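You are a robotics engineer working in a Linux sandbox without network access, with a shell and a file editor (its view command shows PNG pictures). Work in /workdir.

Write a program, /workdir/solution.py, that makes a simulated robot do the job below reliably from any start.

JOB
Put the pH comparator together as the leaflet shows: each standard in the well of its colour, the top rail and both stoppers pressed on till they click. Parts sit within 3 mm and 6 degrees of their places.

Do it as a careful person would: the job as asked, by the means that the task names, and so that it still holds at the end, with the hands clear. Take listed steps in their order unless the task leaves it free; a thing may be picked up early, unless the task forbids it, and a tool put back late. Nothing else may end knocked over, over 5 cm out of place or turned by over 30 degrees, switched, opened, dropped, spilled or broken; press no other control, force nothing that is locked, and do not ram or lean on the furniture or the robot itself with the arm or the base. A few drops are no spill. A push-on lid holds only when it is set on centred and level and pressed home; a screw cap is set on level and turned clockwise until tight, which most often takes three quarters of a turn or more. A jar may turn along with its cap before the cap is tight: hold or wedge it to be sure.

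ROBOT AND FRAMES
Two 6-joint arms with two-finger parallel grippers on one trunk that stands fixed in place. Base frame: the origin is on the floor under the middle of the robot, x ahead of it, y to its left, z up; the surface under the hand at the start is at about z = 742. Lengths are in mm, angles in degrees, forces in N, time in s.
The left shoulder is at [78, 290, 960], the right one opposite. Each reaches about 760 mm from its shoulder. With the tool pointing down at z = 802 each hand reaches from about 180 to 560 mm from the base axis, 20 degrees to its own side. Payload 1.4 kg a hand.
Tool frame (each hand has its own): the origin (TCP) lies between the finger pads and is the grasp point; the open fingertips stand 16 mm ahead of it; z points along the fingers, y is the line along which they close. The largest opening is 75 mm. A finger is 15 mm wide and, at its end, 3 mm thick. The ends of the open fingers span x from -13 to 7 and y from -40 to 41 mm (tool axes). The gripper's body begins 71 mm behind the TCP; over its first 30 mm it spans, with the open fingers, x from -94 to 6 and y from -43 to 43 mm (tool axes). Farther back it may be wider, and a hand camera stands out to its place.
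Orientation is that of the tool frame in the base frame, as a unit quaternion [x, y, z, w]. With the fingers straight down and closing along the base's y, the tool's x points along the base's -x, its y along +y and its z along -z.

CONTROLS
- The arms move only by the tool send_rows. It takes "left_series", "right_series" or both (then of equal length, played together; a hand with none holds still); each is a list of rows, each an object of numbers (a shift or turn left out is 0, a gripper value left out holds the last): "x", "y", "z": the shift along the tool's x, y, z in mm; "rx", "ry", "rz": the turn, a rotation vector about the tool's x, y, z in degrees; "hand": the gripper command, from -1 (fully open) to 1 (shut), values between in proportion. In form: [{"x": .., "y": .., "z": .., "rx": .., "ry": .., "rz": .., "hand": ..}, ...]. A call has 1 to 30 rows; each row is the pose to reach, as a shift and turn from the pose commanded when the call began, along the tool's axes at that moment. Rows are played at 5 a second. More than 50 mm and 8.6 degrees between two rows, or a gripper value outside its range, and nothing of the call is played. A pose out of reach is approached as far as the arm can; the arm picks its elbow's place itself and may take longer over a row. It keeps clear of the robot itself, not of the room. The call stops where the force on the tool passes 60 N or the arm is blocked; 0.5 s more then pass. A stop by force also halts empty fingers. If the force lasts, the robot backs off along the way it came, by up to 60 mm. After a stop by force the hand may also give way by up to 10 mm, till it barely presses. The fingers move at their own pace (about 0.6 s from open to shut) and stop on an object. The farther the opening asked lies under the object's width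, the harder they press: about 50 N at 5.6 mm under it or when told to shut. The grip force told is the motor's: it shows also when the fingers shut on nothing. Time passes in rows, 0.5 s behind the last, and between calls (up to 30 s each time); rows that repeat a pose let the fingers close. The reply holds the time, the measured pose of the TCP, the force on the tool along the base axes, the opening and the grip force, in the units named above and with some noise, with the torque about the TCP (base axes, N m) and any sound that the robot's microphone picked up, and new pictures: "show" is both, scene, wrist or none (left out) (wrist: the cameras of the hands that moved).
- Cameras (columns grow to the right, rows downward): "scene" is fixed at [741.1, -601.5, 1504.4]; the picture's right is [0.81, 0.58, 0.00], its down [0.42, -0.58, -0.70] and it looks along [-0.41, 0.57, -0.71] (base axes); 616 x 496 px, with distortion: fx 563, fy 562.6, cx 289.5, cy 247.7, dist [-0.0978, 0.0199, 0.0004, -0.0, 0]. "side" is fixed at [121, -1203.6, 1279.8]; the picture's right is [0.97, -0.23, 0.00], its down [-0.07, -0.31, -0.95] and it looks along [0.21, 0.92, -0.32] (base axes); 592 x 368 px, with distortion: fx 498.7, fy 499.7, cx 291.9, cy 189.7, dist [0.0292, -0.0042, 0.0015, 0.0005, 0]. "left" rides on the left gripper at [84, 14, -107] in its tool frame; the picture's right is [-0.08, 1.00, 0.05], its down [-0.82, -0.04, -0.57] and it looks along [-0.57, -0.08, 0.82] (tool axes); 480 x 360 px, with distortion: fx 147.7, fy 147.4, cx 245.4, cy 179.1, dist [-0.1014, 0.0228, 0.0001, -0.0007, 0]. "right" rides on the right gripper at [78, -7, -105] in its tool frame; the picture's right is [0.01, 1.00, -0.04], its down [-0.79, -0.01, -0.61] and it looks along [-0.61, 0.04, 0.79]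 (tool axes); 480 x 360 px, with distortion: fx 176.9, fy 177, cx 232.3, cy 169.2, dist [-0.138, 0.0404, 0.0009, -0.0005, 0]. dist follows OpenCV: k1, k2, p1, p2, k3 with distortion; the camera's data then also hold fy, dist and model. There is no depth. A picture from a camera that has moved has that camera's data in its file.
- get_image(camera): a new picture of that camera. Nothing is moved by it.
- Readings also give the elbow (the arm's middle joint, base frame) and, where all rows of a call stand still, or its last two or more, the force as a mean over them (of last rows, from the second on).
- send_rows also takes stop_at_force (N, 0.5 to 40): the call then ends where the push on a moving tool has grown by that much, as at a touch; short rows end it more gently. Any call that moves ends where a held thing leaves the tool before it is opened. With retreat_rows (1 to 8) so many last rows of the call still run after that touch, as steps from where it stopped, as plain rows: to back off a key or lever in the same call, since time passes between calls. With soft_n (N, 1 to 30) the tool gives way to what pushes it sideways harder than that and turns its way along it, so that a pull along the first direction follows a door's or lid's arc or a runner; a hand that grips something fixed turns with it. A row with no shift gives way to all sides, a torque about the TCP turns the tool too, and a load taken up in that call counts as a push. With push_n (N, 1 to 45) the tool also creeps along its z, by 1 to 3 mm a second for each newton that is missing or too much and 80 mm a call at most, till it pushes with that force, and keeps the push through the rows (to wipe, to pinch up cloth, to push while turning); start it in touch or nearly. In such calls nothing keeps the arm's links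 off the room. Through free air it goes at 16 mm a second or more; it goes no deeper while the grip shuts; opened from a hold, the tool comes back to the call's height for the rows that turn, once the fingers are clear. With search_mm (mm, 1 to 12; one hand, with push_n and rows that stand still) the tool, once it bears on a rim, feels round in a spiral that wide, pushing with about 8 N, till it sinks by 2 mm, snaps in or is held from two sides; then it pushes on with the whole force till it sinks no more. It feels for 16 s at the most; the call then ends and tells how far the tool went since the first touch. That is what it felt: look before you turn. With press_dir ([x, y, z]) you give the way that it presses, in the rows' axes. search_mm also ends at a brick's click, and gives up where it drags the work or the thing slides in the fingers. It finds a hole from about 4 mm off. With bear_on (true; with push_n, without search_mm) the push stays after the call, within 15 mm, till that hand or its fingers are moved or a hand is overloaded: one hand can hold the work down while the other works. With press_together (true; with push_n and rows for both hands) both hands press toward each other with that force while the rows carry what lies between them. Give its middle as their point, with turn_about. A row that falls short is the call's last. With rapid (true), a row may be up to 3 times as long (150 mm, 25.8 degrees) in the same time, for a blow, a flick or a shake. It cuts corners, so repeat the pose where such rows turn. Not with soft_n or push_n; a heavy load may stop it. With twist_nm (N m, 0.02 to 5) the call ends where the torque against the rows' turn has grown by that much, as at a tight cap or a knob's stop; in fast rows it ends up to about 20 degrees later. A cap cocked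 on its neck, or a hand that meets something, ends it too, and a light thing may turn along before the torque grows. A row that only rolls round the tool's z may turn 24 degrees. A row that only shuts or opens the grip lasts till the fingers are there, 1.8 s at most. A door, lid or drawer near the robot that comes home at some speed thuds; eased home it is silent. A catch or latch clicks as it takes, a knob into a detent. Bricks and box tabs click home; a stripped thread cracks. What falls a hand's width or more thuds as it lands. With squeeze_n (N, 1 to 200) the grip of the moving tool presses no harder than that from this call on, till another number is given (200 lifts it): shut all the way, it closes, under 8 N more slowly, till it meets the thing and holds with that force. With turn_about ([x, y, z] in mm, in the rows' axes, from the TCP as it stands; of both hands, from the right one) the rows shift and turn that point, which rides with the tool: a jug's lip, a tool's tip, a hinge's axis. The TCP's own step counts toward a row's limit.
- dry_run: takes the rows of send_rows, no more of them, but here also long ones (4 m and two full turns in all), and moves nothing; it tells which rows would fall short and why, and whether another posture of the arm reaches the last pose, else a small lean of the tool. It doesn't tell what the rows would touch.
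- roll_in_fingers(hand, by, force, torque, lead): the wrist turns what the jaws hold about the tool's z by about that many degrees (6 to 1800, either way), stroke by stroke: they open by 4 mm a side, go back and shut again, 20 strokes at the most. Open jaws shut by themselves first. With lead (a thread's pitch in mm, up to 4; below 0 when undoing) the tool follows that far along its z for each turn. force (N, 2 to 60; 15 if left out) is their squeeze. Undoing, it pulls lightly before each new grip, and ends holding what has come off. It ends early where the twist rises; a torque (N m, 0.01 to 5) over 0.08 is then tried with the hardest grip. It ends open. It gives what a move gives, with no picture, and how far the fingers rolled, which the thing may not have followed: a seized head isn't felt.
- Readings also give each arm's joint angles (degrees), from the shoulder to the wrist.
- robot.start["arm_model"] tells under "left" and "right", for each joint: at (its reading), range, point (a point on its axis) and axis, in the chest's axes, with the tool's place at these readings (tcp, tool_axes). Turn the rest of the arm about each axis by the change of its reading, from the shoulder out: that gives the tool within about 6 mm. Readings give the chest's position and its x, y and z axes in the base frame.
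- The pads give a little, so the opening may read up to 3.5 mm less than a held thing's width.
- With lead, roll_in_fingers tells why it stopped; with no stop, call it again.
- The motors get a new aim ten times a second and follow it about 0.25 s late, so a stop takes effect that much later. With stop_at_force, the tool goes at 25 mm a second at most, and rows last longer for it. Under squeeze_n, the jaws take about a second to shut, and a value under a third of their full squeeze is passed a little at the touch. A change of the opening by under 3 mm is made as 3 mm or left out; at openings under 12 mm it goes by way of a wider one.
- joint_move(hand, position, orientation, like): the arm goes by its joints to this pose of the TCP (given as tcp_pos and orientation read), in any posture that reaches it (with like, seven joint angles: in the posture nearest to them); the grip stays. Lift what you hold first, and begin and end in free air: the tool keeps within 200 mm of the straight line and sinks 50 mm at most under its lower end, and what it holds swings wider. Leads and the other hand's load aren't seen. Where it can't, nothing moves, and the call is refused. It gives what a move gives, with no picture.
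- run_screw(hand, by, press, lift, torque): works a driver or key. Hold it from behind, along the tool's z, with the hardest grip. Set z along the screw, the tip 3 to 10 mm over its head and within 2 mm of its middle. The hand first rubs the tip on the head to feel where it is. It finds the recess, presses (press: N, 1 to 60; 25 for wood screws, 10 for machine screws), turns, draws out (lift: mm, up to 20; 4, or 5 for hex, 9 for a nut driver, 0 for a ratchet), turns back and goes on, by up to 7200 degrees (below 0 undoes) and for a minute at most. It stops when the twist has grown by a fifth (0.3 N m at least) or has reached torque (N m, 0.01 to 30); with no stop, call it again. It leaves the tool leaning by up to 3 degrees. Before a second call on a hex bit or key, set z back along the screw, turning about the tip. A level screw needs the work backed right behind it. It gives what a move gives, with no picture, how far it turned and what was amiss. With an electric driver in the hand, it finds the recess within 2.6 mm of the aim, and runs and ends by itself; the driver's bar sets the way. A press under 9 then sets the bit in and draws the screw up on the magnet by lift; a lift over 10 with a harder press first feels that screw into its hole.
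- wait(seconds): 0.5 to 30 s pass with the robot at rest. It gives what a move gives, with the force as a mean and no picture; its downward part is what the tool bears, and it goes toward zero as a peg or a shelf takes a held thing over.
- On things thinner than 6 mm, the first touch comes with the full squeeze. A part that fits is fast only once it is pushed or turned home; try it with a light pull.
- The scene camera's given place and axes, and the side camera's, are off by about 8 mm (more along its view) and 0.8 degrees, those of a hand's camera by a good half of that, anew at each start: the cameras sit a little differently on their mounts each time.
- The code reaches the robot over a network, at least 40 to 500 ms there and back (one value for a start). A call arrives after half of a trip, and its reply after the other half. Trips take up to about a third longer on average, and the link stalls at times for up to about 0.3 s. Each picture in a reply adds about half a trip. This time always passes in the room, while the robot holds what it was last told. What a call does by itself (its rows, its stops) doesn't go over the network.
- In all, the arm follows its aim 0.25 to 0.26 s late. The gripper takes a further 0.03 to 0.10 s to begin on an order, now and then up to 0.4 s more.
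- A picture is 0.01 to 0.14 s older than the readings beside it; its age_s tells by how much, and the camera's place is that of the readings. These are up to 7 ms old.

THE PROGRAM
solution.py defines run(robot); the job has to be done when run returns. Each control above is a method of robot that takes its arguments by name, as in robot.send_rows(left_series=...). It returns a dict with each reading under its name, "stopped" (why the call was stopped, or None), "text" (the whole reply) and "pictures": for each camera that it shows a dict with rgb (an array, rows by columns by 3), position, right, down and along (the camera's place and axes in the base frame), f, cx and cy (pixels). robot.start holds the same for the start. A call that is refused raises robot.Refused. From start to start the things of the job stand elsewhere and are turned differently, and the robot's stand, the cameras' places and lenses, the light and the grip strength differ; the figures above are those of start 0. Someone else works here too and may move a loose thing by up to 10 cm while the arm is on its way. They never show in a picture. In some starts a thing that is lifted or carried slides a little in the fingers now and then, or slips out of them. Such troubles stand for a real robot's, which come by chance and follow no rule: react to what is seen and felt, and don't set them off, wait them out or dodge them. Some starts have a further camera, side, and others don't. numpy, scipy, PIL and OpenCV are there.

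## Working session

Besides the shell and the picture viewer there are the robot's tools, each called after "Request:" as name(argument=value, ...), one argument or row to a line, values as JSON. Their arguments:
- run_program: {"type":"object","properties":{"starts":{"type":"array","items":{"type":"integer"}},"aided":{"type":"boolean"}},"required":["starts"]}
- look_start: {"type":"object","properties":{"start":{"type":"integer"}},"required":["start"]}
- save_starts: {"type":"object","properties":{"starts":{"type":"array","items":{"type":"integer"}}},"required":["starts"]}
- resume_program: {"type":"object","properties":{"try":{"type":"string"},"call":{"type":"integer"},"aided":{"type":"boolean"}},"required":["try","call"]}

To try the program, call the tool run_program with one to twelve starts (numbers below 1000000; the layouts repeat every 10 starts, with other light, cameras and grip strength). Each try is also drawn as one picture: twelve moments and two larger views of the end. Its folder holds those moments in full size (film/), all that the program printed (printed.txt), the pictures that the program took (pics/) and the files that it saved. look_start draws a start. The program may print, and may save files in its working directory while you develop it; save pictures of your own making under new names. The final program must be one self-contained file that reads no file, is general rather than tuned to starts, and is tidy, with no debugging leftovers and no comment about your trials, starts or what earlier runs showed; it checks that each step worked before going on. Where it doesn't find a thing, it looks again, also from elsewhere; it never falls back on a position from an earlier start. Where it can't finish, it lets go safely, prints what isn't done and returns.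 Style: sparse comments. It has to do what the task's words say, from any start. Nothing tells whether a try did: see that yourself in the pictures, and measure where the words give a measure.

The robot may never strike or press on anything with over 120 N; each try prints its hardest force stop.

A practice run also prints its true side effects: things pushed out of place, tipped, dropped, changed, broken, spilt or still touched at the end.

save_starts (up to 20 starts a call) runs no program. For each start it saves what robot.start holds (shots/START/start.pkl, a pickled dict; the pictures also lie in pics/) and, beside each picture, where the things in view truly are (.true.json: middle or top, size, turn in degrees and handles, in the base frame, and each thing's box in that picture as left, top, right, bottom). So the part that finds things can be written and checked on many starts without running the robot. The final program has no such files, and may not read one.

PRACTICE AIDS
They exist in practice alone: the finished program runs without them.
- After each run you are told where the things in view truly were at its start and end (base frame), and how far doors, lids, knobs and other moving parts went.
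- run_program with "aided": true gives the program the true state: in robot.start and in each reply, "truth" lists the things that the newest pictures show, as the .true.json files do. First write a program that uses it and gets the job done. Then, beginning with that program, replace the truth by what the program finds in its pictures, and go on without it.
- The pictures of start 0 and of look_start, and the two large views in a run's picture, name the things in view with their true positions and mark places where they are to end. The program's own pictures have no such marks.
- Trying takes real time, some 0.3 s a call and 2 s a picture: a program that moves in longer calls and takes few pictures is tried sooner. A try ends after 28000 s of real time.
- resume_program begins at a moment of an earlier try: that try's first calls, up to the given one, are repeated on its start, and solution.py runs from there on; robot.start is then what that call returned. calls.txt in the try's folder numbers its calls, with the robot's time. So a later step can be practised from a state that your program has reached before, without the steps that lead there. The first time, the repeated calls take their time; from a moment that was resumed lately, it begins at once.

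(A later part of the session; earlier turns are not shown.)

```bash
cd /workdir && cat src/f_job.py
```

```text
# ---------------------------------------------------------------- the job

# The parts in the leaflet's order: name, where its foot ends, and the height of the opening it enters.
STEPS = ([("opal screen", (15.45, 0, 7.5), 25.5)]
         + [(name + " standard", (0, ring[1], 7.5), 26) for name, ring in zip(HUES, RINGS)]
         + [("top rail", (0, 0, 57.5), 66.4)]
         + [(name + " cell", (-40.3, y, 7.5), 20) for name, y in (("middle", 14.9), ("outer", 74.8))]
         + [(name + " stopper", (-40.3, y, 49), 55.8) for name, y in (("middle", 14.9), ("outer", 74.8))]
         + [("indicator bottle", (-40.3, -67.4, 7.5), 20)])


# Where to aim, try by try, when a part doesn't go in: along the way that the hand leans, and across it.
AIMS = [(0, 0), (-0.9, 0.3), (0.1, -0.9), (0.1, 0.9), (1.2, 0), (-2.1, 0),
        (-0.4, -1.8), (-0.4, 1.8), (2.6, 0), (0, 0), (-3.4, 0)]
BENCH = (-290, -560), (148, 480)
AROUND = (0, 0), (70, 80), (70, -80), (-70, -80), (-70, 80)
# The share of its edges that a part must show to count as seen in its seat.
PROOF = {"screen": 0.38, "standard": 0.38, "rail": 0.31, "cell": 0.235, "stopper": 0.38, "bottle": 0.3}


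class Attempt:
    """One try at getting the held part into a spot, guided by a picture taken just over it."""

    def __init__(self, arm, spot, entry, view):
        self.arm, self.part, self.spot, self.entry, self.view = arm, arm.held, spot, entry, view
        self.leaning = spot.depth > 0 and not self.part.round and tilt(entry) > 1

    def miss(self):
        """Where the part's feet are, from where they are to end."""
        T = inv(self.spot.T) @ nudged(self.arm.tool, self.view.error) @ self.view.grip
        return apply(T, self.part.feet) - apply(self.entry, self.part.feet)

    def tool(self, P):
        """The tool pose that has the part at the opening, moved by P."""
        return nudged(self.spot.T @ pose(self.spot.depth * UP) @ P @ self.entry @ inv(self.view.grip), -self.view.error)

    def poise(self, T, tolerance):
        # A stopper that has dipped into its cell would draw the cell up with it.
        sunk = 5 if self.part.kind == "stopper" else np.inf
        self.arm.settle(T, apply(self.view.grip, self.part.feet), tolerance, 7, sunk)
        print('at', self.miss()[:2 - self.part.round].ravel().round(1), end=' ')  # DBG

    def lower(self, height, enough):
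        """Lower the part toward a height. True if it gets under enough."""
        arm, start, drop = self.arm, self.arm.tool, self.miss()[:, 2].mean() - height
        for more in (0, 2, 4):
            if arm.snapped or more and (self.miss()[:, 2].max() < enough or arm.force[2] > 3):
                break
            arm.move(shifted(start, -(drop + more) * UP), pace=3)
        print('then', self.miss()[:2 - self.part.round].ravel().round(1), round(self.spot.depth), arm.force, end=' ')  # DBG
        return self.miss()[:, 2].max() < enough + 1.5 * self.leaning

    def thread(self, aside, farther):
        """Rub one corner of the screen into the slot, slide it to the slot's end and swing the other one in."""
        arm, depth, inward = self.arm, self.spot.depth, 3.5 + farther
        end = np.sign(self.spot.T[:3, 1] @ (apply(arm.tool, -170 * UP) - self.spot.T[:3, 3]))
        corner = np.array([0, end * self.part.length, 0])

        def tool(x, y, z, lean, dip):
            return self.tool(pose(corner + (x, -end * y, z), about(1, lean) @ about(0, -end * dip)) @ pose(-corner))

        first, last, lean = 0.9 + aside, -6.5, min(0, tilt(self.entry) - 7)
        if not self.leaning and arm.room(tool(last, inward, -4, lean, 2.2)) < 4:
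            first, last, lean = -1.4 + aside, 4, 7
        if tilt(self.entry) > 16:
            self.poise(tool(first, farther / 4, 3, 0, 0), 0.9)
            arm.move(tool(first, 0, -2.5, 0, 0), tool(last, 0, -3, 0, -0.7), tool(-1.5, 0, -3.5, 0, -0.7), pace=2)
            print('rub', self.miss().ravel().round(1), end=' ')  # DBG
            return (abs(self.miss()).max(0) < (1.4, 1.8, depth + 1.5)).all()
        self.poise(tool(first, inward, 3, lean, 2.2), 1.1)
        low = self.leaning - 5
        arm.move(tool(first, inward, -2.5, lean, 2.2), tool(last, inward, -4, lean, 2.2), tool(0, inward, low, 0, 2.2),
                 pace=2)
        print('way', round(lean), self.miss().ravel().round(1), end=' ')  # DBG
        for pull in (4, 8):
            if self.miss()[:, 2].min() < depth - 1.5 < self.miss()[:, 2].max():
                arm.move(tool(0, farther - pull, low, 0, 2.2), tool(0, farther - pull, -7, 0, -pull / 8),
                         tool(0, farther, -7, 0, 0), pace=2)
                print('pull', self.miss().ravel().round(1), end=' ')  # DBG
        return self.miss()[:, 2].max() < depth - 1.5

    def enter(self, along, across):
        """Aim off the middle by so much along and across the hand's heading and go down. True if the part is in."""
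        depth, T = self.spot.depth, self.tool(pose(3 * UP))
        if self.part.kind == "screen" and self.spot is self.part.seat:
            inside = self.thread(across, -2.5 * along)
        else:
            along -= 0.9 if self.part.round else 0.3
            self.poise(shifted(T, along * np.cross(T[:3, 1], UP) + across * T[:3, 1] * [1, 1, 0]), 0.8 if depth else 2)
            if not depth:
                return self.lower(-1.5, 0.5) or self.miss()[:, 2].min() < 7
            if self.leaning:
                return self.lower(depth - 2, depth - 0.7) and abs(self.miss()[:, :2]).max() < 1.4
            inside = self.lower(depth - 5.5, depth - 2.5)
        return inside and (self.leaning or self.lower(-3, 2) or self.miss()[:, 2].mean() < max(depth / 2, 5.5))


class Job:
    def __init__(self, robot):
        self.robot = robot
        self.arms = [Arm(robot, side) for side in ("left", "right")]
        self.parts = [Thing(name, *SHAPES[name.split()[-1]]) for name, _, _ in STEPS]
        self.block = BLOCK.at(pose())
        self.block.spread = np.diag([0.3, 0.3, 0.1]) ** 2
        for part, (_, foot, mouth) in zip(self.parts, STEPS):
            leans = pose(R=about(1, -np.arange(0, 1 if part.round else 28, 3)))
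            part.seat = Spot(self.block, pose(foot), mouth - foot[2], leans[:, None] @ turns(part))
            part.merit, part.refuted, part.lost = 0, [], False
        self.active, self.seated, self.silent = None, [], []

    def others(self, part=None):
        return [RACKS, self.block] + [p for p in self.parts if p is not part and p.T is not None]

    def look(self, arm):
        if self.block.distance(arm.tool[:3, 3]) < 70 and len(arm.sightings) > 8:
            self.block.spread = np.diag([2, 2, 0.7]) ** 2
        view = arm.look(self.block, self.others()[2:])
        for part in self.seated:
            part.T = part.seat.T
        return view

    def use(self, arm):
        if self.active is not arm:
            if self.active:
                self.active.rise()
                self.active.park()
            self.active = arm
            if arm:
                arm.park()

    def view_from(self, choices):
        """A picture from the cheapest of the (cost, arm, tool pose) choices that can be reached."""
        for _, arm, T in sorted(choices, key=lambda choice: choice[0])[:20:5]:
            try:
                self.use(arm)
                arm.travel(arm.above(T, SAFE_Z), None if arm.held else 75)
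                return self.look(arm)
            except Setback as setback:
                print(setback)
        raise Trouble("no hand gets to where it can look")

    # -- finding things

    def find_block(self):
        """The kit's rough place in the base frame, from a fixed camera or else from a hand's first picture."""
        first = self.robot.start["pictures"]
        for camera in [camera for camera in ("scene", "side", "left", "right") if camera in first]:
            pictures = first if camera in ("left", "right") else self.robot.get_image(camera=camera)["pictures"]
            view = View(pictures[camera])
            rings = find_rings(view, (520, 0, 772), 480, range(-40, 41, 2))
            if rings:
                X = view.on_plane(np.array(list(rings.values())), 772)
                step, middle = np.polyfit(np.array(list(rings)) - 3, X, 1)
                return pose(middle - 26 * UP, about(2, heading(step) - 90))
        raise Trouble("no camera shows the block")

    def calibrate(self, arm):
        """Look at the block from postures as unlike each other as can be."""
        self.use(arm)
        T, eye, _ = arm.viewpoints(RINGS[3] - [15, 0, 0], (170, 200, 240, 280), (-25, 0, 25), (-25, 0, 25))
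        far = norm(eye - RINGS[3], axis=1)
        keep = (far < max(330, far.min() + 90)) & (T[:, 2, 3] > SAFE_Z + 40)
        T, far = T[keep], far[keep]
        q = arm.joints_for(T) * [2, 1, 0.7, 1, 1.5, 0.7]
        novelty = -far - 4 * abs(q[:, 5])
        taken, views = [], []
        while len(arm.sightings) < 8:
            if len(taken) == 16:
                raise Trouble(f"the {arm.side} hand's camera can't make out the block")
            taken.append(novelty.argmax())
            try:
                arm.move(T[taken[-1]])
                views.append(self.look(arm))
            except Setback:
                arm.sync()
            novelty = np.min([norm(q - q[k], axis=1) for k in taken], axis=0) - 0.15 * far - 999 * (arm.room(T) < 4)
        return [view for view in views if view.support]

    def scan(self, targets, height):
        """Pictures of the targets, each from the arm that gets nearest over it."""
        shots = {arm: [] for arm in sorted(self.arms, key=lambda arm: arm is not self.active)}
        for target in np.array(targets, float):
            choices = []
            for arm in shots:
                T, eye, angles = arm.viewpoints(target, (height,))
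                cost = norm(eye[:, :2] - target[:2], axis=1) + abs(angles[:, 0]) + 4 * abs(angles[:, 2] - 10)
                choices += [(c + 60 * (arm is not self.active), arm, t) for c, t in zip(cost, T)]
            if choices:
                shots[min(choices, key=lambda choice: choice[0])[1]].append(choices)
        return [self.view_from(choices) for each in shots.values() for choices in each]

    def recognise(self, views, lo, hi, fallen, least):
        """Give poses to the parts that have none, where the views show them between two corners with enough merit."""
        xs, ys = np.arange(max(lo[0], BENCH[0][0]), min(hi[0], BENCH[1][0])), np.arange(lo[1], hi[1])
        for kind in ("rail", "screen", "bottle", "standard", "stopper", "cell"):
            wanted = [p for p in self.parts if p.kind == kind and p.T is None]
            hues = [HUES.get(part.name.split()[0]) for part in wanted]
            found = candidates(wanted[0], views, self.others(), xs, ys, fallen or kind == "stopper") if wanted else ()
            for merit, T, near in found:
                if wanted and merit > least + 0.1 * (not wanted[0].round) and is_free(wanted[0].at(T), self.others()):
                    hue = colour(near, wanted[0].at(T), 0.65 * wanted[0].height, self.others())[0]
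                    if kind != "standard" or abs(wrap(hue - hues)).min() < 25:
                        part = wanted.pop(0)
                        part.hue, part.T, part.merit = hue, T, merit
        sort_standards([p for p in self.parts if p.kind == "standard" and p not in self.seated])

    def survey(self, height):
        zigzag = [(x, y, 20) for k, y in enumerate(range(-420, 400, 125)) for x in (30, -90, -200)[::(-1) ** k]]
        return self.scan(zigzag, height)

    def prepare(self):
        for arm in self.arms:
            arm.park()
        kit = self.find_block()
        views = []
        for arm in self.arms:
            arm.kit = kit
            views += self.calibrate(arm)
        self.recognise(views + self.survey(235), *BENCH, False, 0.15)
        for part in self.parts:
            if part.T is None:
                self.search(part)

    def search(self, part):
        """Find a part anew, first near its last place and then everywhere."""
        views, looked, sweeps, least = [], [], [(205, 0.15), (260, 0.12), (230, 0.09)], None
        while part.T is not None or sweeps:
            if part.T is None:
                height, least = sweeps.pop(0)
                views += self.survey(height)
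                self.recognise(views, *BENCH, True, least)
            elif len(looked) < 3 and all(norm(part.middle - place) > 110 for place in looked):
                looked.append(part.middle)
                (x, y, _), part.T = part.middle, None
                views += self.scan([(np.clip(x + dx, -210, 90), y + dy, 20) for dx, dy in AROUND], 235)
                area = BENCH if least else ((x - 230, y - 260), (x + 230, y + 260))
                self.recognise(views, *area, True, least or 0.28)
            else:
                break
        if part.T is None:
            raise Trouble(f"the {part.name} is nowhere to be seen")
        print('found', part.middle.round(), round(tilt(part.T)), round(heading(part.T[:3, 1]) - 90))  # DBG

    def face_block(self, eye):
        """A picture of the block from about that point of its frame; failing that, from higher up."""
        for rise in (0, 70, 140):
            choices = []
            for arm in [arm for arm in self.arms if arm.held] or self.arms:
                target = apply(self.block.T, (0, eye[1] / 2, 45))
                T, eyes, angles = arm.viewpoints(target, range(150, 301, 25), sides=(-15, 0, 15))
                cost = norm(eyes - apply(self.block.T, eye) - rise * UP, axis=1) + abs(angles[:, 2] - 10)
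                choices += [(c + 40 * (arm is not self.active), arm, t) for c, t in zip(cost, T)]
            view = self.view_from(choices)
            if view.support:
                return view
        raise Trouble("the block can't be made out")

    # -- carrying

    def confirm(self, part, view):
        """Update a loose part's pose from a close view. False if it doesn't show there."""
        doubt = (3, 3, 0, 0, 0, 3) if part.round else (3, 0.2, 0.3, 0, 0, 1)
        shifts = itertools.product((-6, 0, 6), (0, -6, 6) if part.round else (0,))
        guesses = [((x, y, 0, 0, 0, 0), doubt, 0.05 * bool(x or y)) for x, y in shifts]
        axes = pose(part.middle, about(2, heading(part.T[:3, 1]) - 90))
        T, support = refit(part, [view], self.others(part), axes, guesses)
        print('check', offset(T, part.T)[[0, 1, 5]].round(1), round(support, 2), round(view.support, 2), end=' ')  # DBG
        moved = norm(apply(T, part.feet) - apply(part.T, part.feet), axis=1).max()
        part.T = T
        return support > min(0.22, 0.55 * part.merit) + 0.015 * moved and (part.round or moved < 4)

    def pick(self, arm, part, T, gap):
        self.use(arm)
        arm.grip = inv(T) @ part.T
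        over = arm.above(shifted(T, 35 * UP), OVER_Z)
        arm.travel(over, gap)
        arm.settle(over, [TIP], 2)
        view = self.look(arm)
        if not self.confirm(part, view):
< truncated lines 280-290 >
....tool, view.error)) @ part.T @ inv(arm.grip))
        arm.shift(30 * UP, 8)

    def in_hand(self, arm):
        """A picture that tells where the block is and how the part sits between the fingers."""
        part, view = arm.held, self.look(arm)
        guesses = [((0, y, 0, 0, 0, 0), (0.5, 1, 0.5, 0.7, 0.5, 0.5), 0.02 * abs(y)) for y in (0, -1.5, 1.5)]
        slides = [(-slide * view.tool[2, :3], 0.08) for slide in (2.5, 5) if part.round]
        if arm.felt_slide.any():
            slides.append((-arm.felt_slide, 0.08))
        seen_slide = slid_by(view, part.at(view.tool @ arm.grip)) if part.kind == "standard" else 0
        if seen_slide > 2.5:
            slides.append((-seen_slide * arm.grip[:3, 2], 0))
        guesses += [((*shift, 0, 0, 0), (1, 1, 1, 0.7, 0.5, 0.5), handicap) for shift, handicap in slides]
        T, _ = refit(part.at(view.tool @ arm.grip), [view], self.others(part), view.tool, guesses)
        view.grip = inv(view.tool) @ T
        print('\n  in hand', offset(view.grip @ inv(arm.grip), pose()).round(1), round(_, 2), round(view.support, 2), end=' ')  # DBG
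        return view

    def line_up(self, arm, spot):
        """Bring the held part over a spot, following the block if that was moved. Returns the entry to use."""
        for _ in range(3):
            holds = inv(arm.grip) @ pose(grid((0, -2, 2), (0,), (0, -2)).T)
            costs, entries = landings(arm, arm.held, spot, holds, self.others(arm.held))
            if costs.min() == np.inf:
                break
            entry = entries[np.isfinite(costs).argmax()]
            print('  lean', round(tilt(entry)), end=' ')  # DBG
            planned, T = spot.T, spot.T @ entry @ inv(arm.grip)
            arm.travel(shifted(T, spot.over * UP))
            arm.settle(shifted(T, spot.over * UP), apply(arm.grip, arm.held.feet), 2)
            view = self.look(arm)
            if spot.base is RACKS or view.support and norm(offset(spot.T, planned)) < 8:
                arm.move(shifted(T, (spot.depth + 14) * UP), pace=10)
                return entry
            self.face_block((-100, 0, 220))
            if not arm.held:
                break
        raise Setback("it can't be lined up with its place")

    def regrip(self, arm, entry):
        """Stand the screen on the wells between loosened fingers, so that it is held level at a known height."""
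        part, goal = arm.held, self.block.T @ pose(RINGS[3] - (2, 0, 0)) @ entry
        T = goal @ inv(arm.grip)
        arm.move(shifted(T, 25 * UP), shifted(T, -UP), pace=4)
        arm.held = None
        arm.fingers(13)
        arm.move(T, pace=2)
        arm.fingers(0)
        if not arm.clasps(part):
            raise Setback("it got away from the fingers")
        arm.hold(part, inv(arm.tool) @ T)
        print('regrip', offset(inv(arm.tool) @ T, pose()).round(1), end=' ')  # DBG
        arm.shift(14 * UP, 8)
        arm.move(shifted(part.seat.T @ entry @ inv(arm.grip), (part.seat.depth + 14) * UP), pace=8)

    def put(self, arm, spot):
        """Set the held part into a spot and let go."""
        part, entry = arm.held, self.line_up(arm, spot)
        for k, (along, across) in enumerate(AIMS):
            view = self.in_hand(arm)
            attempt = Attempt(arm, spot, entry, view)
            if abs(attempt.miss()[:, :2]).max() > 15 or not (view.support or spot.base is RACKS):
                print('!! no longer under it')  # DBG
                entry = self.line_up(arm, spot)
                continue
            if attempt.enter(along, across) or arm.snapped:
                break
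            # A touch well over the opening shows that the part has slid in the fingers.
            miss = attempt.miss()
            early, touched = miss[:, 2].min() - spot.depth, arm.force[2] > 2.5 and abs(miss[:, :2]).max() < 8
            arm.shift((14 - min(early, 0)) * UP, 8)
            if part.kind == "screen":
                if spot is part.seat and (early > 3.5 or k in (3, 7)):
                    self.regrip(arm, entry)
            elif early > 3 and touched:
                slide = -min(early - 1, 15) * view.tool[2, :3]
                arm.grip, arm.felt_slide = shifted(view.grip, slide), arm.felt_slide + slide
        else:
            raise Setback("it won't go in")
        print('\n  released, block', offset(self.block.T, pose())[[0, 1, 5]].round(1))  # DBG
        arm.held, part.T = None, spot.T @ spot.rest
        # A part let go askew needs room to fall level past the lower finger.
        askew = abs(arm.tool[2, 1]) > 0.25
        gaps = arm.gap + np.array([13] * bool(part.round or askew) + [20, 26, 32] * bool(askew and not part.round))
        gaps = [gap for gap in gaps if clearance(apply(arm.tool, hand_points(arm, gap)), self.others(part)) > 3]
        arm.fingers(arm.gap + 7 + tilt(entry) / 6 if attempt.leaning else max(gaps, default=arm.gap + 7))
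        if attempt.leaning and not arm.snapped:
            arm.shift(spot.T[:3, 0] * (3 - entry[0, 2] * (part.height - 8)), 2)
        elif askew:
            arm.shift(-18 * arm.tool[:3, 2], 3)
        arm.rise()

    def set_down(self, arm):
        """Set the held part down as it is, on a free part of the board."""
        part, things = arm.held, self.others(arm.held)
        for place in open_places(things, 20, 30):
            T = pose(place + (arm.hang(arm.tool) + 1) * UP, arm.tool[:3, :3])
            X = np.r_[apply(T @ arm.grip, part.edges(1000 * UP)[:, :3]), apply(T, hand_points(arm, arm.gap + 12))]
            if arm.room(T) > 3 and clearance(X, things) > 0:
                arm.travel(T)
                break
        arm.held = None
        arm.fingers(arm.gap + 12)

    def carry(self, part):
        """Take a part to its seat or a stage nearer; one that won't go in is set aside to be taken anew."""
        cost, target, arm, T, gap = route(self.arms, part, part.seat, self.others(part))
        part.refuted.append(part.T)
        if cost == np.inf:
            return self.shove(part)
        print(part.name, arm.side, round(180 - tilt(T)), round(cost), 'relay' * (target is not part.seat), end=' ')  # DBG
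        self.pick(arm, part, T, gap)
        things = self.others(part)
        for spot in [target, *standing_spots(part, self.block, things), *lying_spots(part, things), target]:
            try:
                self.put(arm, spot)
                return None if spot is part.seat else self.search(part)
            except Setback as setback:
                print('!!', setback)  # DBG
                if not arm.held:
                    raise
        self.set_down(arm)
        raise Setback("it had to be set down on the board")

    # -- pressing and pushing

    def poke(self, point, things, shifts=()):
        """Bring shut fingertips to a point given in the block's frame."""
        planned = self.block.T
        arm, T = best_poke(self.arms, apply(planned, point), things, shifts)
        self.use(arm)
        arm.travel(shifted(T, 22 * UP), 0)
        view = self.look(arm)
        if not view.support or norm(offset(self.block.T, planned)) > 8:
            raise Setback("the block isn't where it was")
        arm.settle(nudged(self.block.T @ inv(planned) @ T, -view.error), [TIP], 1.2, 9)
        return arm

    def press(self, part, y, lift, force):
        """Press on a part that sits lift over its seat."""
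        arm = self.poke(apply(part.seat.local, (0, y, part.height + lift + 4)), self.others())
        arm.shunned.append(arm.q)
        arm.shift(-6 * UP, 3)
        arm.press(TIP, force)
        arm.rise()

    def push(self, part, way, length):
        """Push a part in a level direction with the fingertips."""
        corners, stroke = apply(part.T, part.corners), (length + 5) * way
        point = part.middle - way * (np.ptp(corners @ way) / 2 + 9)
        point[2] = corners[:, 2].min() + 6 if part.round else corners[:, 2].max() - 6
        passed = [thing.at(shifted(thing.T, -k * stroke)) for thing in self.others(part) for k in (0, 0.33, 0.67, 1)]
        arm = self.poke(apply(inv(self.block.T), point), [part, *passed], [stroke])
        arm.shift(stroke, 1.5 + length / 20)
        arm.shift(-10 * way, 4)
        arm.rise()

    def shove(self, part):
        """Slide a part out from beside whatever keeps the fingers off it."""
        things = self.others(part)
        ends = np.outer((0.15, 0.85), UP) * part.height if part.round else part.feet + 0.75 * part.height * UP
        core = apply(part.T, np.linspace(*ends, 25))
        room = min(part.radius, *(thing.distance(core).min() for thing in things)) - 2
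        angles = np.arange(0, 360, {"screen": 180, "rail": 90}.get(part.kind, 30))
        ways = about(2, heading(part.T[:3, 1]) + angles)[:, :, 0]
        pushes = []
        for length, way in itertools.product((30, 45, 60, 75), ways):
            swept = core + np.linspace(0, length + 12, 20)[:, None, None] * way
            moved = part.at(shifted(part.T, length * way))
            if all(t.distance(swept).min() > room for t in things) and moved.middle[0] > min(part.middle[0], -200):
                cost = length if easy_to_take(self.arms, moved, things) else 100 + norm(moved.middle - MIDDLE)
                pushes.append((cost, length, way))
        for _, length, way in sorted(pushes, key=lambda push: push[0]):
            try:
                self.push(part, way, length + 8)
                return self.search(part)
            except Setback as setback:
                print(f"{part.name}: {setback}")
        raise Setback("no hand can take it from there")

    def seat_fit(self, part, views):
        """The pose in which a part is seen in its seat or just over it, or None."""
        levels = np.linspace(0, part.seat.depth, int(part.seat.depth / 4) + 2)
        doubt = (0.2, 0.2, 1, 0, 0, 0) if part.round else (0.2, 2, 1, 0.5, 0, 0)
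        guesses = [((0, 0, (a + b) / 2, np.degrees((b - a) / 2 / part.length), 0, 0), doubt, 0.03 * bool(a or b))
                   for a, b in (zip(levels, levels) if part.round else itertools.product(levels, levels))]
        T, support = refit(part.at(part.seat.T), views, self.others(part), part.seat.T, guesses)
        if part.kind == "rail":
            support -= max(0, blemishes(part.at(T), views, self.others(part))[0] - 0.35)
        print('  lifts', apply(inv(part.seat.T) @ T, part.feet)[:, 2].round(1), round(support, 2), round(views[-1].support, 2))  # DBG
        return T if support > PROOF[part.kind] else None

    def secure(self, part):
        """See that a part sits right in its seat, help it down if not, and press it home if it is to click."""
        y, clicks, presses = part.seat.local[1, 3], part.kind in ("rail", "stopper"), 0
        for k in range(9):
            if clicks and any(arm.snapped for arm in self.arms):
                return self.seated.append(part)
            T = self.seat_fit(part, [self.look(self.active)]) if part.round and not k else None
            if T is None or T[2, 3] > part.seat.T[2, 3] + 2.5:
                views = [self.face_block(eye) for eye in ((-110, y - 50, 230), (-110, y + 50, 180))]
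                T = self.seat_fit(part, views)
            if T is None:
                self.recheck(y, views)
                raise Setback("it isn't in its place")
            part.T, lifts = T, apply(inv(part.seat.T) @ T, part.feet)[:, 2]
            end = np.sign(lifts[1] - lifts[0])
            if lifts.max() < 3 and (not clicks or presses == 5):
                self.silent += [part] * clicks
                return self.seated.append(part)
            try:
                if part.kind == "screen" and lifts.max() > part.seat.depth - 4 > lifts.min():
                    self.push(part, -end * part.seat.T[:3, 1], 9 + k)
                elif clicks and lifts.max() < 4.5:
                    self.press(part, (0, 0.6, -0.6)[k % 3] * part.feet[1, 1], lifts.max(), 56)
                    presses += 1
                elif k < 2:
                    self.press(part, 0.5 * end * part.feet[1, 1], lifts.max(), 8)
                else:
                    return
            except Setback as setback:
                print(f"{part.name}: {setback}")

    def recheck(self, y, views):
        """Strike off the loose parts near y that no longer show in their seats."""
        loose = "cell" if any(part.kind == "rail" for part in self.seated) else "standard"
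        for part in [part for part in self.seated if part.kind == loose and abs(part.seat.local[1, 3] - y) < 35]:
            if self.seat_fit(part, views) is None:
                self.seated.remove(part)
                part.lost = True

    def advance(self, part):
        """One go at a part: find it if need be, carry it and see to its seat."""
        if part.lost or part.T is None:
            self.search(part)
        part.lost = False
        for step in self.carry, self.secure:
            try:
                if step == self.carry or norm((part.T - part.seat.T)[:2, 3]) < 8:
                    step(part)
            except Setback as setback:
                print(f"{part.name}: {setback}")
                self.active.shunned.append(self.active.q)
                part.lost = True

    def assemble(self):
        goes = []
        while len(self.seated) < len(self.parts):
            part = next(part for part in self.parts if part not in self.seated)
            if goes.count(part) == 12:
                raise Trouble(f"the {part.name} couldn't be put in")
            if [part] != goes[-1:]:
                for arm in self.arms:
                    arm.snapped, arm.shunned = False, []
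            goes.append(part)
            self.advance(part)
            if part in self.seated:
                part.T = part.seat.T

    def inspect(self):
        """The parts not seen in their seats. The screen is hidden by now, and the cells show by their stoppers."""
        views = [self.face_block((-150, y, 170)) for y in (-90, 0, 90)]
        fits = {part: self.seat_fit(part, views) for part in self.seated if part.kind not in ("screen", "cell")}
        return [part for part, T in fits.items()
                if T is None or part.kind != "standard" and T[2, 3] > part.seat.T[2, 3] + 3]

    def withdraw(self):
        if self.active and self.active.held:
            self.set_down(self.active)
        self.use(None)


def run(robot):
    job, unsure = Job(robot), []
    DEV['job'] = job  # DBG
    try:
        job.prepare()
        job.assemble()
        unsure = job.inspect()
    except (Trouble, robot.Refused, np.linalg.LinAlgError) as trouble:
        print(f"Stopped: {trouble}.")
    try:
        job.withdraw()
    except Trouble as trouble:
        print(f"The hands may not be clear: {trouble}.")
    undone = [part.name for part in job.parts if part in unsure + job.silent or part not in job.seated]
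    print("Not in place: " + ", ".join(undone) if undone else "The comparator is put together.")
    DEV['summary'] = ' '.join(undone[:2]) or 'DONE'  # DBG
```

```bash
cd /workdir && sed -n 272,295p src/f_job.py && cat src/b_kit.py src/x_exp.py lib.py b.sh fin.sh o.sh an.sh
```

```text
    def pick(self, arm, part, T, gap):
        self.use(arm)
        arm.grip = inv(T) @ part.T
        over = arm.above(shifted(T, 35 * UP), OVER_Z)
        arm.travel(over, gap)
        arm.settle(over, [TIP], 2)
        view = self.look(arm)
        if not self.confirm(part, view):
            raise Setback("it isn't where it was")
        T = nudged(part.T @ inv(arm.grip), -view.error)
        arm.move(shifted(T, 20 * UP), pace=15)
        if not arm.settle(T, [TIP], 1.3, 7):
            raise Setback("the fingers don't get down round it")
        arm.fingers(0)
        if not arm.clasps(part):
            arm.fingers(gap)
            raise Setback("it wasn't between the fingers")
        part.refuted.clear()
        arm.hold(part, inv(nudged(arm.tool, view.error)) @ part.T @ inv(arm.grip))
        arm.shift(30 * UP, 8)

    def in_hand(self, arm):
        """A picture that tells where the block is and how the part sits between the fingers."""
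        part, view = arm.held, self.look(arm)
# ---------------------------------------------------------------- the kit

HUES = {"purple": 279, "blue": 227, "teal": 180, "green": 117, "yellow": 49, "orange": 20, "red": 358}
RINGS = np.array([(0, 30 * i, 26.0) for i in range(-3, 4)])
# The mouths of the racks' holes and, with their radii, those of the wider sockets in the cell holder and the block.
HOLES = np.array([(56.1 * k - 157.2, y, 14.4) for y, n in ((238.3, 3), (299, 4)) for k in range(n)])
HOLDER_SOCKETS = [((x, -201.1, 12.7), 9.7) for x in (-82.3, -16.8)]
BLOCK_SOCKETS = [((-40.3, y, 20), r) for y, r in ((14.9, 9.6), (74.8, 9.6), (-67.4, 13.4))]
TABLE_Z = -7.7
BOARD = Box(-194.1, 113.1, -354.3, 354.3, TABLE_Z, 0)
# The racks, cell holder, rail rests and screen clips that are part of the board.
RACKS = Thing(
    "work board",
    [Box(-171.1, 25.1, 284.8, 313.2, 0, 14.4), Box(-171.1, -30.8, 224.1, 252.5, 0, 14.4),
     Box(-98.7, -0.3, -217.7, -184.5, 0, 12.7)]
    + [Box(-156.9, -119.9, y - 5.6, y + 5.6, 0, 11.4) for y in (98.2, -60.9)]
    + [Box(-165.5, -148.1, y - 7.2, y + 7.2, 0, 16) for y in (-179.7, -310.4)],
    [circle(c, 7.4, 10) for c in HOLES] + [circle(c, r, 12) for c, r in HOLDER_SOCKETS]
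    + [rectangle(-194.1, 113.1, -354.3, 354.3, 0, 14)],
    spacing=7, T=pose())
BLOCK = Thing(
    "comparator block",
    [Box(-58.8, -17.6, -126.1, 126.1, 0, 20), Box(-17.6, 27.1, -126.1, 126.1, 0, 25.5),
     Cylinder(8.1, 25.5, 66.4, -116.1), Cylinder(8.1, 25.5, 66.4, 116.1)],
    [circle(c, r, n) for c in RINGS for r, n in ((7.0, 12), (11.1, 16))]
    + [circle(c, r, 16) for c, r in BLOCK_SOCKETS]
    + [circle((0, y, 66.4), 4.1, 8) for y in (-116.1, 116.1)]
    + [rectangle(13.2, 17.7, -101.9, 101.9, 25.5, 10), line((-10.6, -105, 26), (-10.6, 105, 26), 10)],
    spacing=7, T=pose())
OVER_Z, SAFE_Z = 74, 95
SHAPES = {
    "screen": ([Box(-1.85, 1.85, -100.5, 100.5, 0, 56.1)], [], 5),
    "standard": ([Cylinder(6.85, 1, 44.5), Cylinder(6.95, 44.5, 57.2)], [], 2.5),
    "rail": ([Box(-9.15, 9.15, -125, 125, 8.7, 20.2)] + [Cylinder(3.7, 0, 8.7, y) for y in (-116.1, 116.1)], [], 4),
    "cell": ([Cylinder(9.2, 0, 48.3)], [], 2.5),
    "stopper": ([Cylinder(7.3, 0, 7.2), Cylinder(10.15, 7.2, 18.5)], [], 2.5),
    "bottle": ([Cylinder(12.8, 0, 36.6), Cylinder(7.25, 41.8, 54.1)], [], 2.5),
}
# Heights at which a part may come to rest on the parts that were put in before it.
PERCHES = {"rail": (56, 64), "stopper": (49.5, 55.8)}

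# The finger's outline, station by station: z, x from, x to, thickness (tool frame, mm).
FINGER = np.array([[16, -2, 6, 2.5], [5, -10, 6, 4.5], [-6, -18, 6, 7], [-35, -39, 7, 16],
                   [-53, -55, 7, 23], [-60, -90, 7, 24], [-71, -90, 7, 24]])
TIP = np.array([2.0, 0, 16])



def main(robot):
    job = Job(robot); DEV['job'] = job
    job.prepare()
    part = job.parts[8]; n = 0
    flip = pose(28.9 * UP, about(1, 180))
    def to(spots):
        ways = best_carry(job.arms, part, spots, job.others(part)); k = np.argmin([w[0] for w in ways])
        c, arm, T, gap = ways[k]
        print('LAY', c)
        job.pick(arm, part, T, gap)
        try: job.put(arm, spots[k])
        except Setback as e:
            print('!!', e)
            if arm.held: job.set_down(arm)
        job.search(part)
    for k in range(9):
        try:
            if tilt(part.T) < 30:
                n += 1
                to(lying_spots(part, job.others(part)))
                if n % 2 and 70 < tilt(part.T) < 110:
                    to([Spot(RACKS, pose((-138.4, y, 2.7)), 0, tipped(part, -44, -36, 0, 36, 44) @ flip, flip) for y in (19, -5, 42)])
            else:
                job.carry(part)
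        except Setback as e:
            print('!!', e); job.search(part)
        print('TRUTH', [(t['centre'], t['tilt']) for l in DEV['log'][-8:] for t in l[2].get('truth') or [] if 'rail' in t['name']][-1:])
    job.withdraw()
import glob,pickle,sys,json
for f in sorted(glob.glob('/workdir/src/[a-w]_*.py')): exec(compile(open(f).read(),f,'exec'))
from PIL import Image
from tr import truth
np.set_printoptions(suppress=True,precision=2,linewidth=200)
SURVEYS={s:f'runs/009_start{s}' for s in (0,2,3,4,5,7,9)}; SURVEYS.update({1:'runs/008_start1',6:'runs/007_start6',8:'runs/007_start8'})
class FakeRobot:
    def __init__(s,start): s.start=start
def load(run):
    L=pickle.load(open(run+'/log.pkl','rb'))
    arms={s:Arm(FakeRobot(L['log'][0][2]),s) for s in('left','right')}
    views=[]
    for d in L['views']:
        v=View(L['log'][d['i']][2]['pictures'][d['side']]); a=arms[d['side']]
        a.x,a.gap,a.kit,a.bracket=d['x'],d['gap'],d['kit'],d['bracket']
        v.mask=a.hand_mask(v); v.__dict__.update(d); views.append(v)
    return L,views,arms
def draw(v,things,S=3,box=None,others=(),gamma=1,col=(0,255,0)):
    im=(255*(v.image/255)**gamma).astype(np.uint8)
    if box is None: box=(0,0,*v.size)
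    l,t,r,b=map(int,box)
    M=np.array([[S,0,(0.5-l)*S-0.5],[0,S,(0.5-t)*S-0.5]],float)
    im=cv2.warpAffine(im,M,(int((r-l)*S),int((b-t)*S)),flags=cv2.INTER_CUBIC)
    for th in things:
        X=apply(th.T,th.edges(v.eye)[:,:3]); X=X[v.sees(X,others)]
        for u in v.project(X): cv2.circle(im,tuple(((u@M[:,:2].T+M[:,2])*16).round().astype(int).tolist()),12,col,-1,cv2.LINE_AA,4)
    return im
def around(v,X,half):
    u=v.project(np.array(X,float)).round(); h=np.broadcast_to(half,2); return (*(u-h),*(u+h))
def sheet(ims,cols,out='v/a.png',labels=None):
    h=max(i.shape[0] for i in ims); w=max(i.shape[1] for i in ims)
    M=np.zeros((h*((len(ims)+cols-1)//cols),w*cols,3),np.uint8)
    for k,i in enumerate(ims):
        i=np.ascontiguousarray(np.clip(i,0,255).astype(np.uint8))
        if i.ndim==2: i=np.dstack([i]*3)
        if labels: cv2.putText(i,str(labels[k]),(2,11),0,0.4,(0,0,0),3); cv2.putText(i,str(labels[k]),(2,11),0,0.4,(255,255,0),1)
        M[k//cols*h:k//cols*h+i.shape[0],k%cols*w:k%cols*w+i.shape[1]]=i
    Image.fromarray(M).save(out)
def all_edges(th,eye):
    e=apply(inv(th.T),eye); E=np.concatenate([s.edges(e,th.spacing) for s in th.solids]+th.marks)
    return np.c_[apply(th.T,E[:,:3]),E[:,3:]@th.T[:3,:3].T]
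def fit_shape(make,p,views,others=(),reaches=(4,3,2,2),prior=3,maxd=400):
    p=np.array(p,float);p0=p.copy()
    for reach in reaches:
        H=np.eye(len(p))/np.square(prior); b=H@(p0-p); th=make(p); ths=[make(p+1e-4*e) for e in np.eye(len(p))]
        for v in views:
            E=all_edges(th,v.eye); ok=v.sees(E[:,:3],others)&~th.hides(v.eye,E[:,:3],-0.25)&(norm(E[:,:3]-v.eye,axis=1)<maxd)
            if ok.sum()<5: continue
            u,n,w=v.match(E[ok,:3],E[ok,3:],reach)
            r=((v.project(E[ok,:3])-u)*n).sum(1); w=w/(1+(r/(0.22*reach))**2)
            try: A=np.array([(((v.project(all_edges(t,v.eye)[ok,:3])-u)*n).sum(1)-r)/1e-4 for t in ths]).T
            except IndexError: continue
            H+=A.T@(A*w[:,None])/.36; b-=A.T@(w*r)/.36
        p=p+np.linalg.solve(H,b)
    return p,np.sqrt(np.diag(inv(H)))
def replay(run,others=()):
    L=pickle.load(open(run+'/log.pkl','rb')); R=FakeRobot(L['log'][0][2])
    arms={s:Arm(R,s) for s in('left','right')}; views=[]
    for d in L['views']:
        a=arms[d['side']]; a.q,a.lag,a.gap,a.kit=d['q'],d['lag'],d['gap'],d['kit']
        R.get_image=lambda camera: L['log'][d['i']][2]
        before=a.tool; v=a.look(others); v.before=before; v.side=d['side']; v.q=a.q; v.lag=a.lag; views.append(v)
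    return L,views,arms
BLK={0:(472,-25,6),1:(588,94,8),2:(585,-156,-2),3:(607,12,4),4:(466,26,14),5:(517,-71,7),6:(486,7,10),7:(528,-205,-7),8:(461,-59,-1),9:(586,-240,-9)}
def survey(s):
    L,V,arms=load(SURVEYS[s]); P,X=pickle.load(open(f'v/rep{s}.pkl','rb'))
    for v,(T,sup) in zip(V,P): v.T,v.support=T,sup
    for k in arms: arms[k].x=X[k]
    return V,arms
def kit_truth(s):
    T=truth(s%10); sc=[t for t in T if t['name']=='top rail'][0]['size'][0]/250
    z0=[t for t in T if t['name']=='opal screen'][0]['foot_top_z'][0]
    x,y,a=BLK[s%10]; K=pose((x,y,z0),about(2,a))@pose((15.85*sc,0,0))
    return [(t['name'],apply(inv(K),[*t['centre'][:2],t['foot_top_z'][0]])/sc,wrap(t['yaw']-a-90,180)) for t in T if 'bo' not in t['name'].split()[-1][:2] and 'block' not in t['name'] or 'bottle' in t['name']]
def extra(o): return [l for l in o['text'].split('\n') if not l.startswith(('left_','right_','chest','clock','left joints','right joints'))]
def thing(n,T): return Thing(n,*SHAPES[n.split()[-1]]).at(T)
def posed(v,n): return thing(n,v.tool@v.grip if v.held==n else v.parts[n])
def others_in(v,n=None): return [RACKS,BLOCK.at(v.block)]+[thing(k,T) for k,T in v.parts.items() if k!=n]
def fake_job(L,arms):
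    job=Job(FakeRobot(L['log'][0][2])); job.arms=list(arms.values()); return job
def history(L,word):
    last={}
    for i,(n,k,o) in enumerate(L['log']):
        for t in o.get('truth') or []:
            if word in t['name']:
                key=(tuple(t['centre']),t['yaw'],t['tilt'])
                if key not in last: print(i,o.get('clock'),t['name'],key)
                last[key]=1
def kit_frame(L):
    T=L['log'][0][2]['truth']; b=[t for t in T if 'block' in t['name']][0]
    sc=[t for t in T if t['name']=='top rail'][0]['size'][0]/250
    return pose((*b['centre'][:2],b['foot_top_z'][0]),about(2,b['yaw']+90))@pose((15.85*sc,0,0)),sc
def true_at(L,i,word):
    K,sc=kit_frame(L)
    return [((apply(inv(K),t['centre'])/sc).round(),t['yaw'],t['tilt']) for t in L['log'][i][2].get('truth') or [] if word in t['name']]
def sv(n):
    D,start=pickle.load(open(f'v/sv/{n}.pkl','rb')); S=[]
    for d in D:
        v=View.__new__(View); v.__dict__.update(d); v.image=v.image.astype(np.float32); S.append(v)
    return S,Job(FakeRobot(start))
def svs():
    out={}
    for f in sorted(glob.glob('v/sv/*.pkl')): out[int(f[:-4].split('start')[1])]=f[5:-4]
    return sorted(out.items())
Thing.refuted=[]
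Thing.seat=Spot(RACKS,pose((900,0,0)),0,np.eye(4))
cd /workdir; cat src/[a-w]_*.py src/${1:-x_exp}.py src/z_dev.py > solution.py; python3 -m py_compile solution.py
cd /workdir; cat src/[a-w]_*.py | grep -v '# DBG$' > solution.py; python3 -m py_compile solution.py; wc -l solution.py
cat /workdir/runs/$1/out.txt | tr -s ' ' | sed 's/\[ /[/g; s/ \]/]/g; s/\. / /g; s/\.\]/]/g; s/-0 /0 /g' | grep -v '^ *$' | cut -c1-330
python3 st.py $1
for d in runs/$1*; do echo "== ${d#runs/} snaps $(grep -c 'heard: snap' $d/out.txt)"; sh o.sh ${d#runs/} | grep -oE '(!!|[a-z]+ [a-z]+: (it|the|no)|[a-z]+ hand:|found|heard: [^s]|regrip|Stopped|Not in|Trace).*' | cut -c1-90 | uniq -c | head -${2:-12} | tr -s ' ' | tr '\n' '|'; echo; done
```

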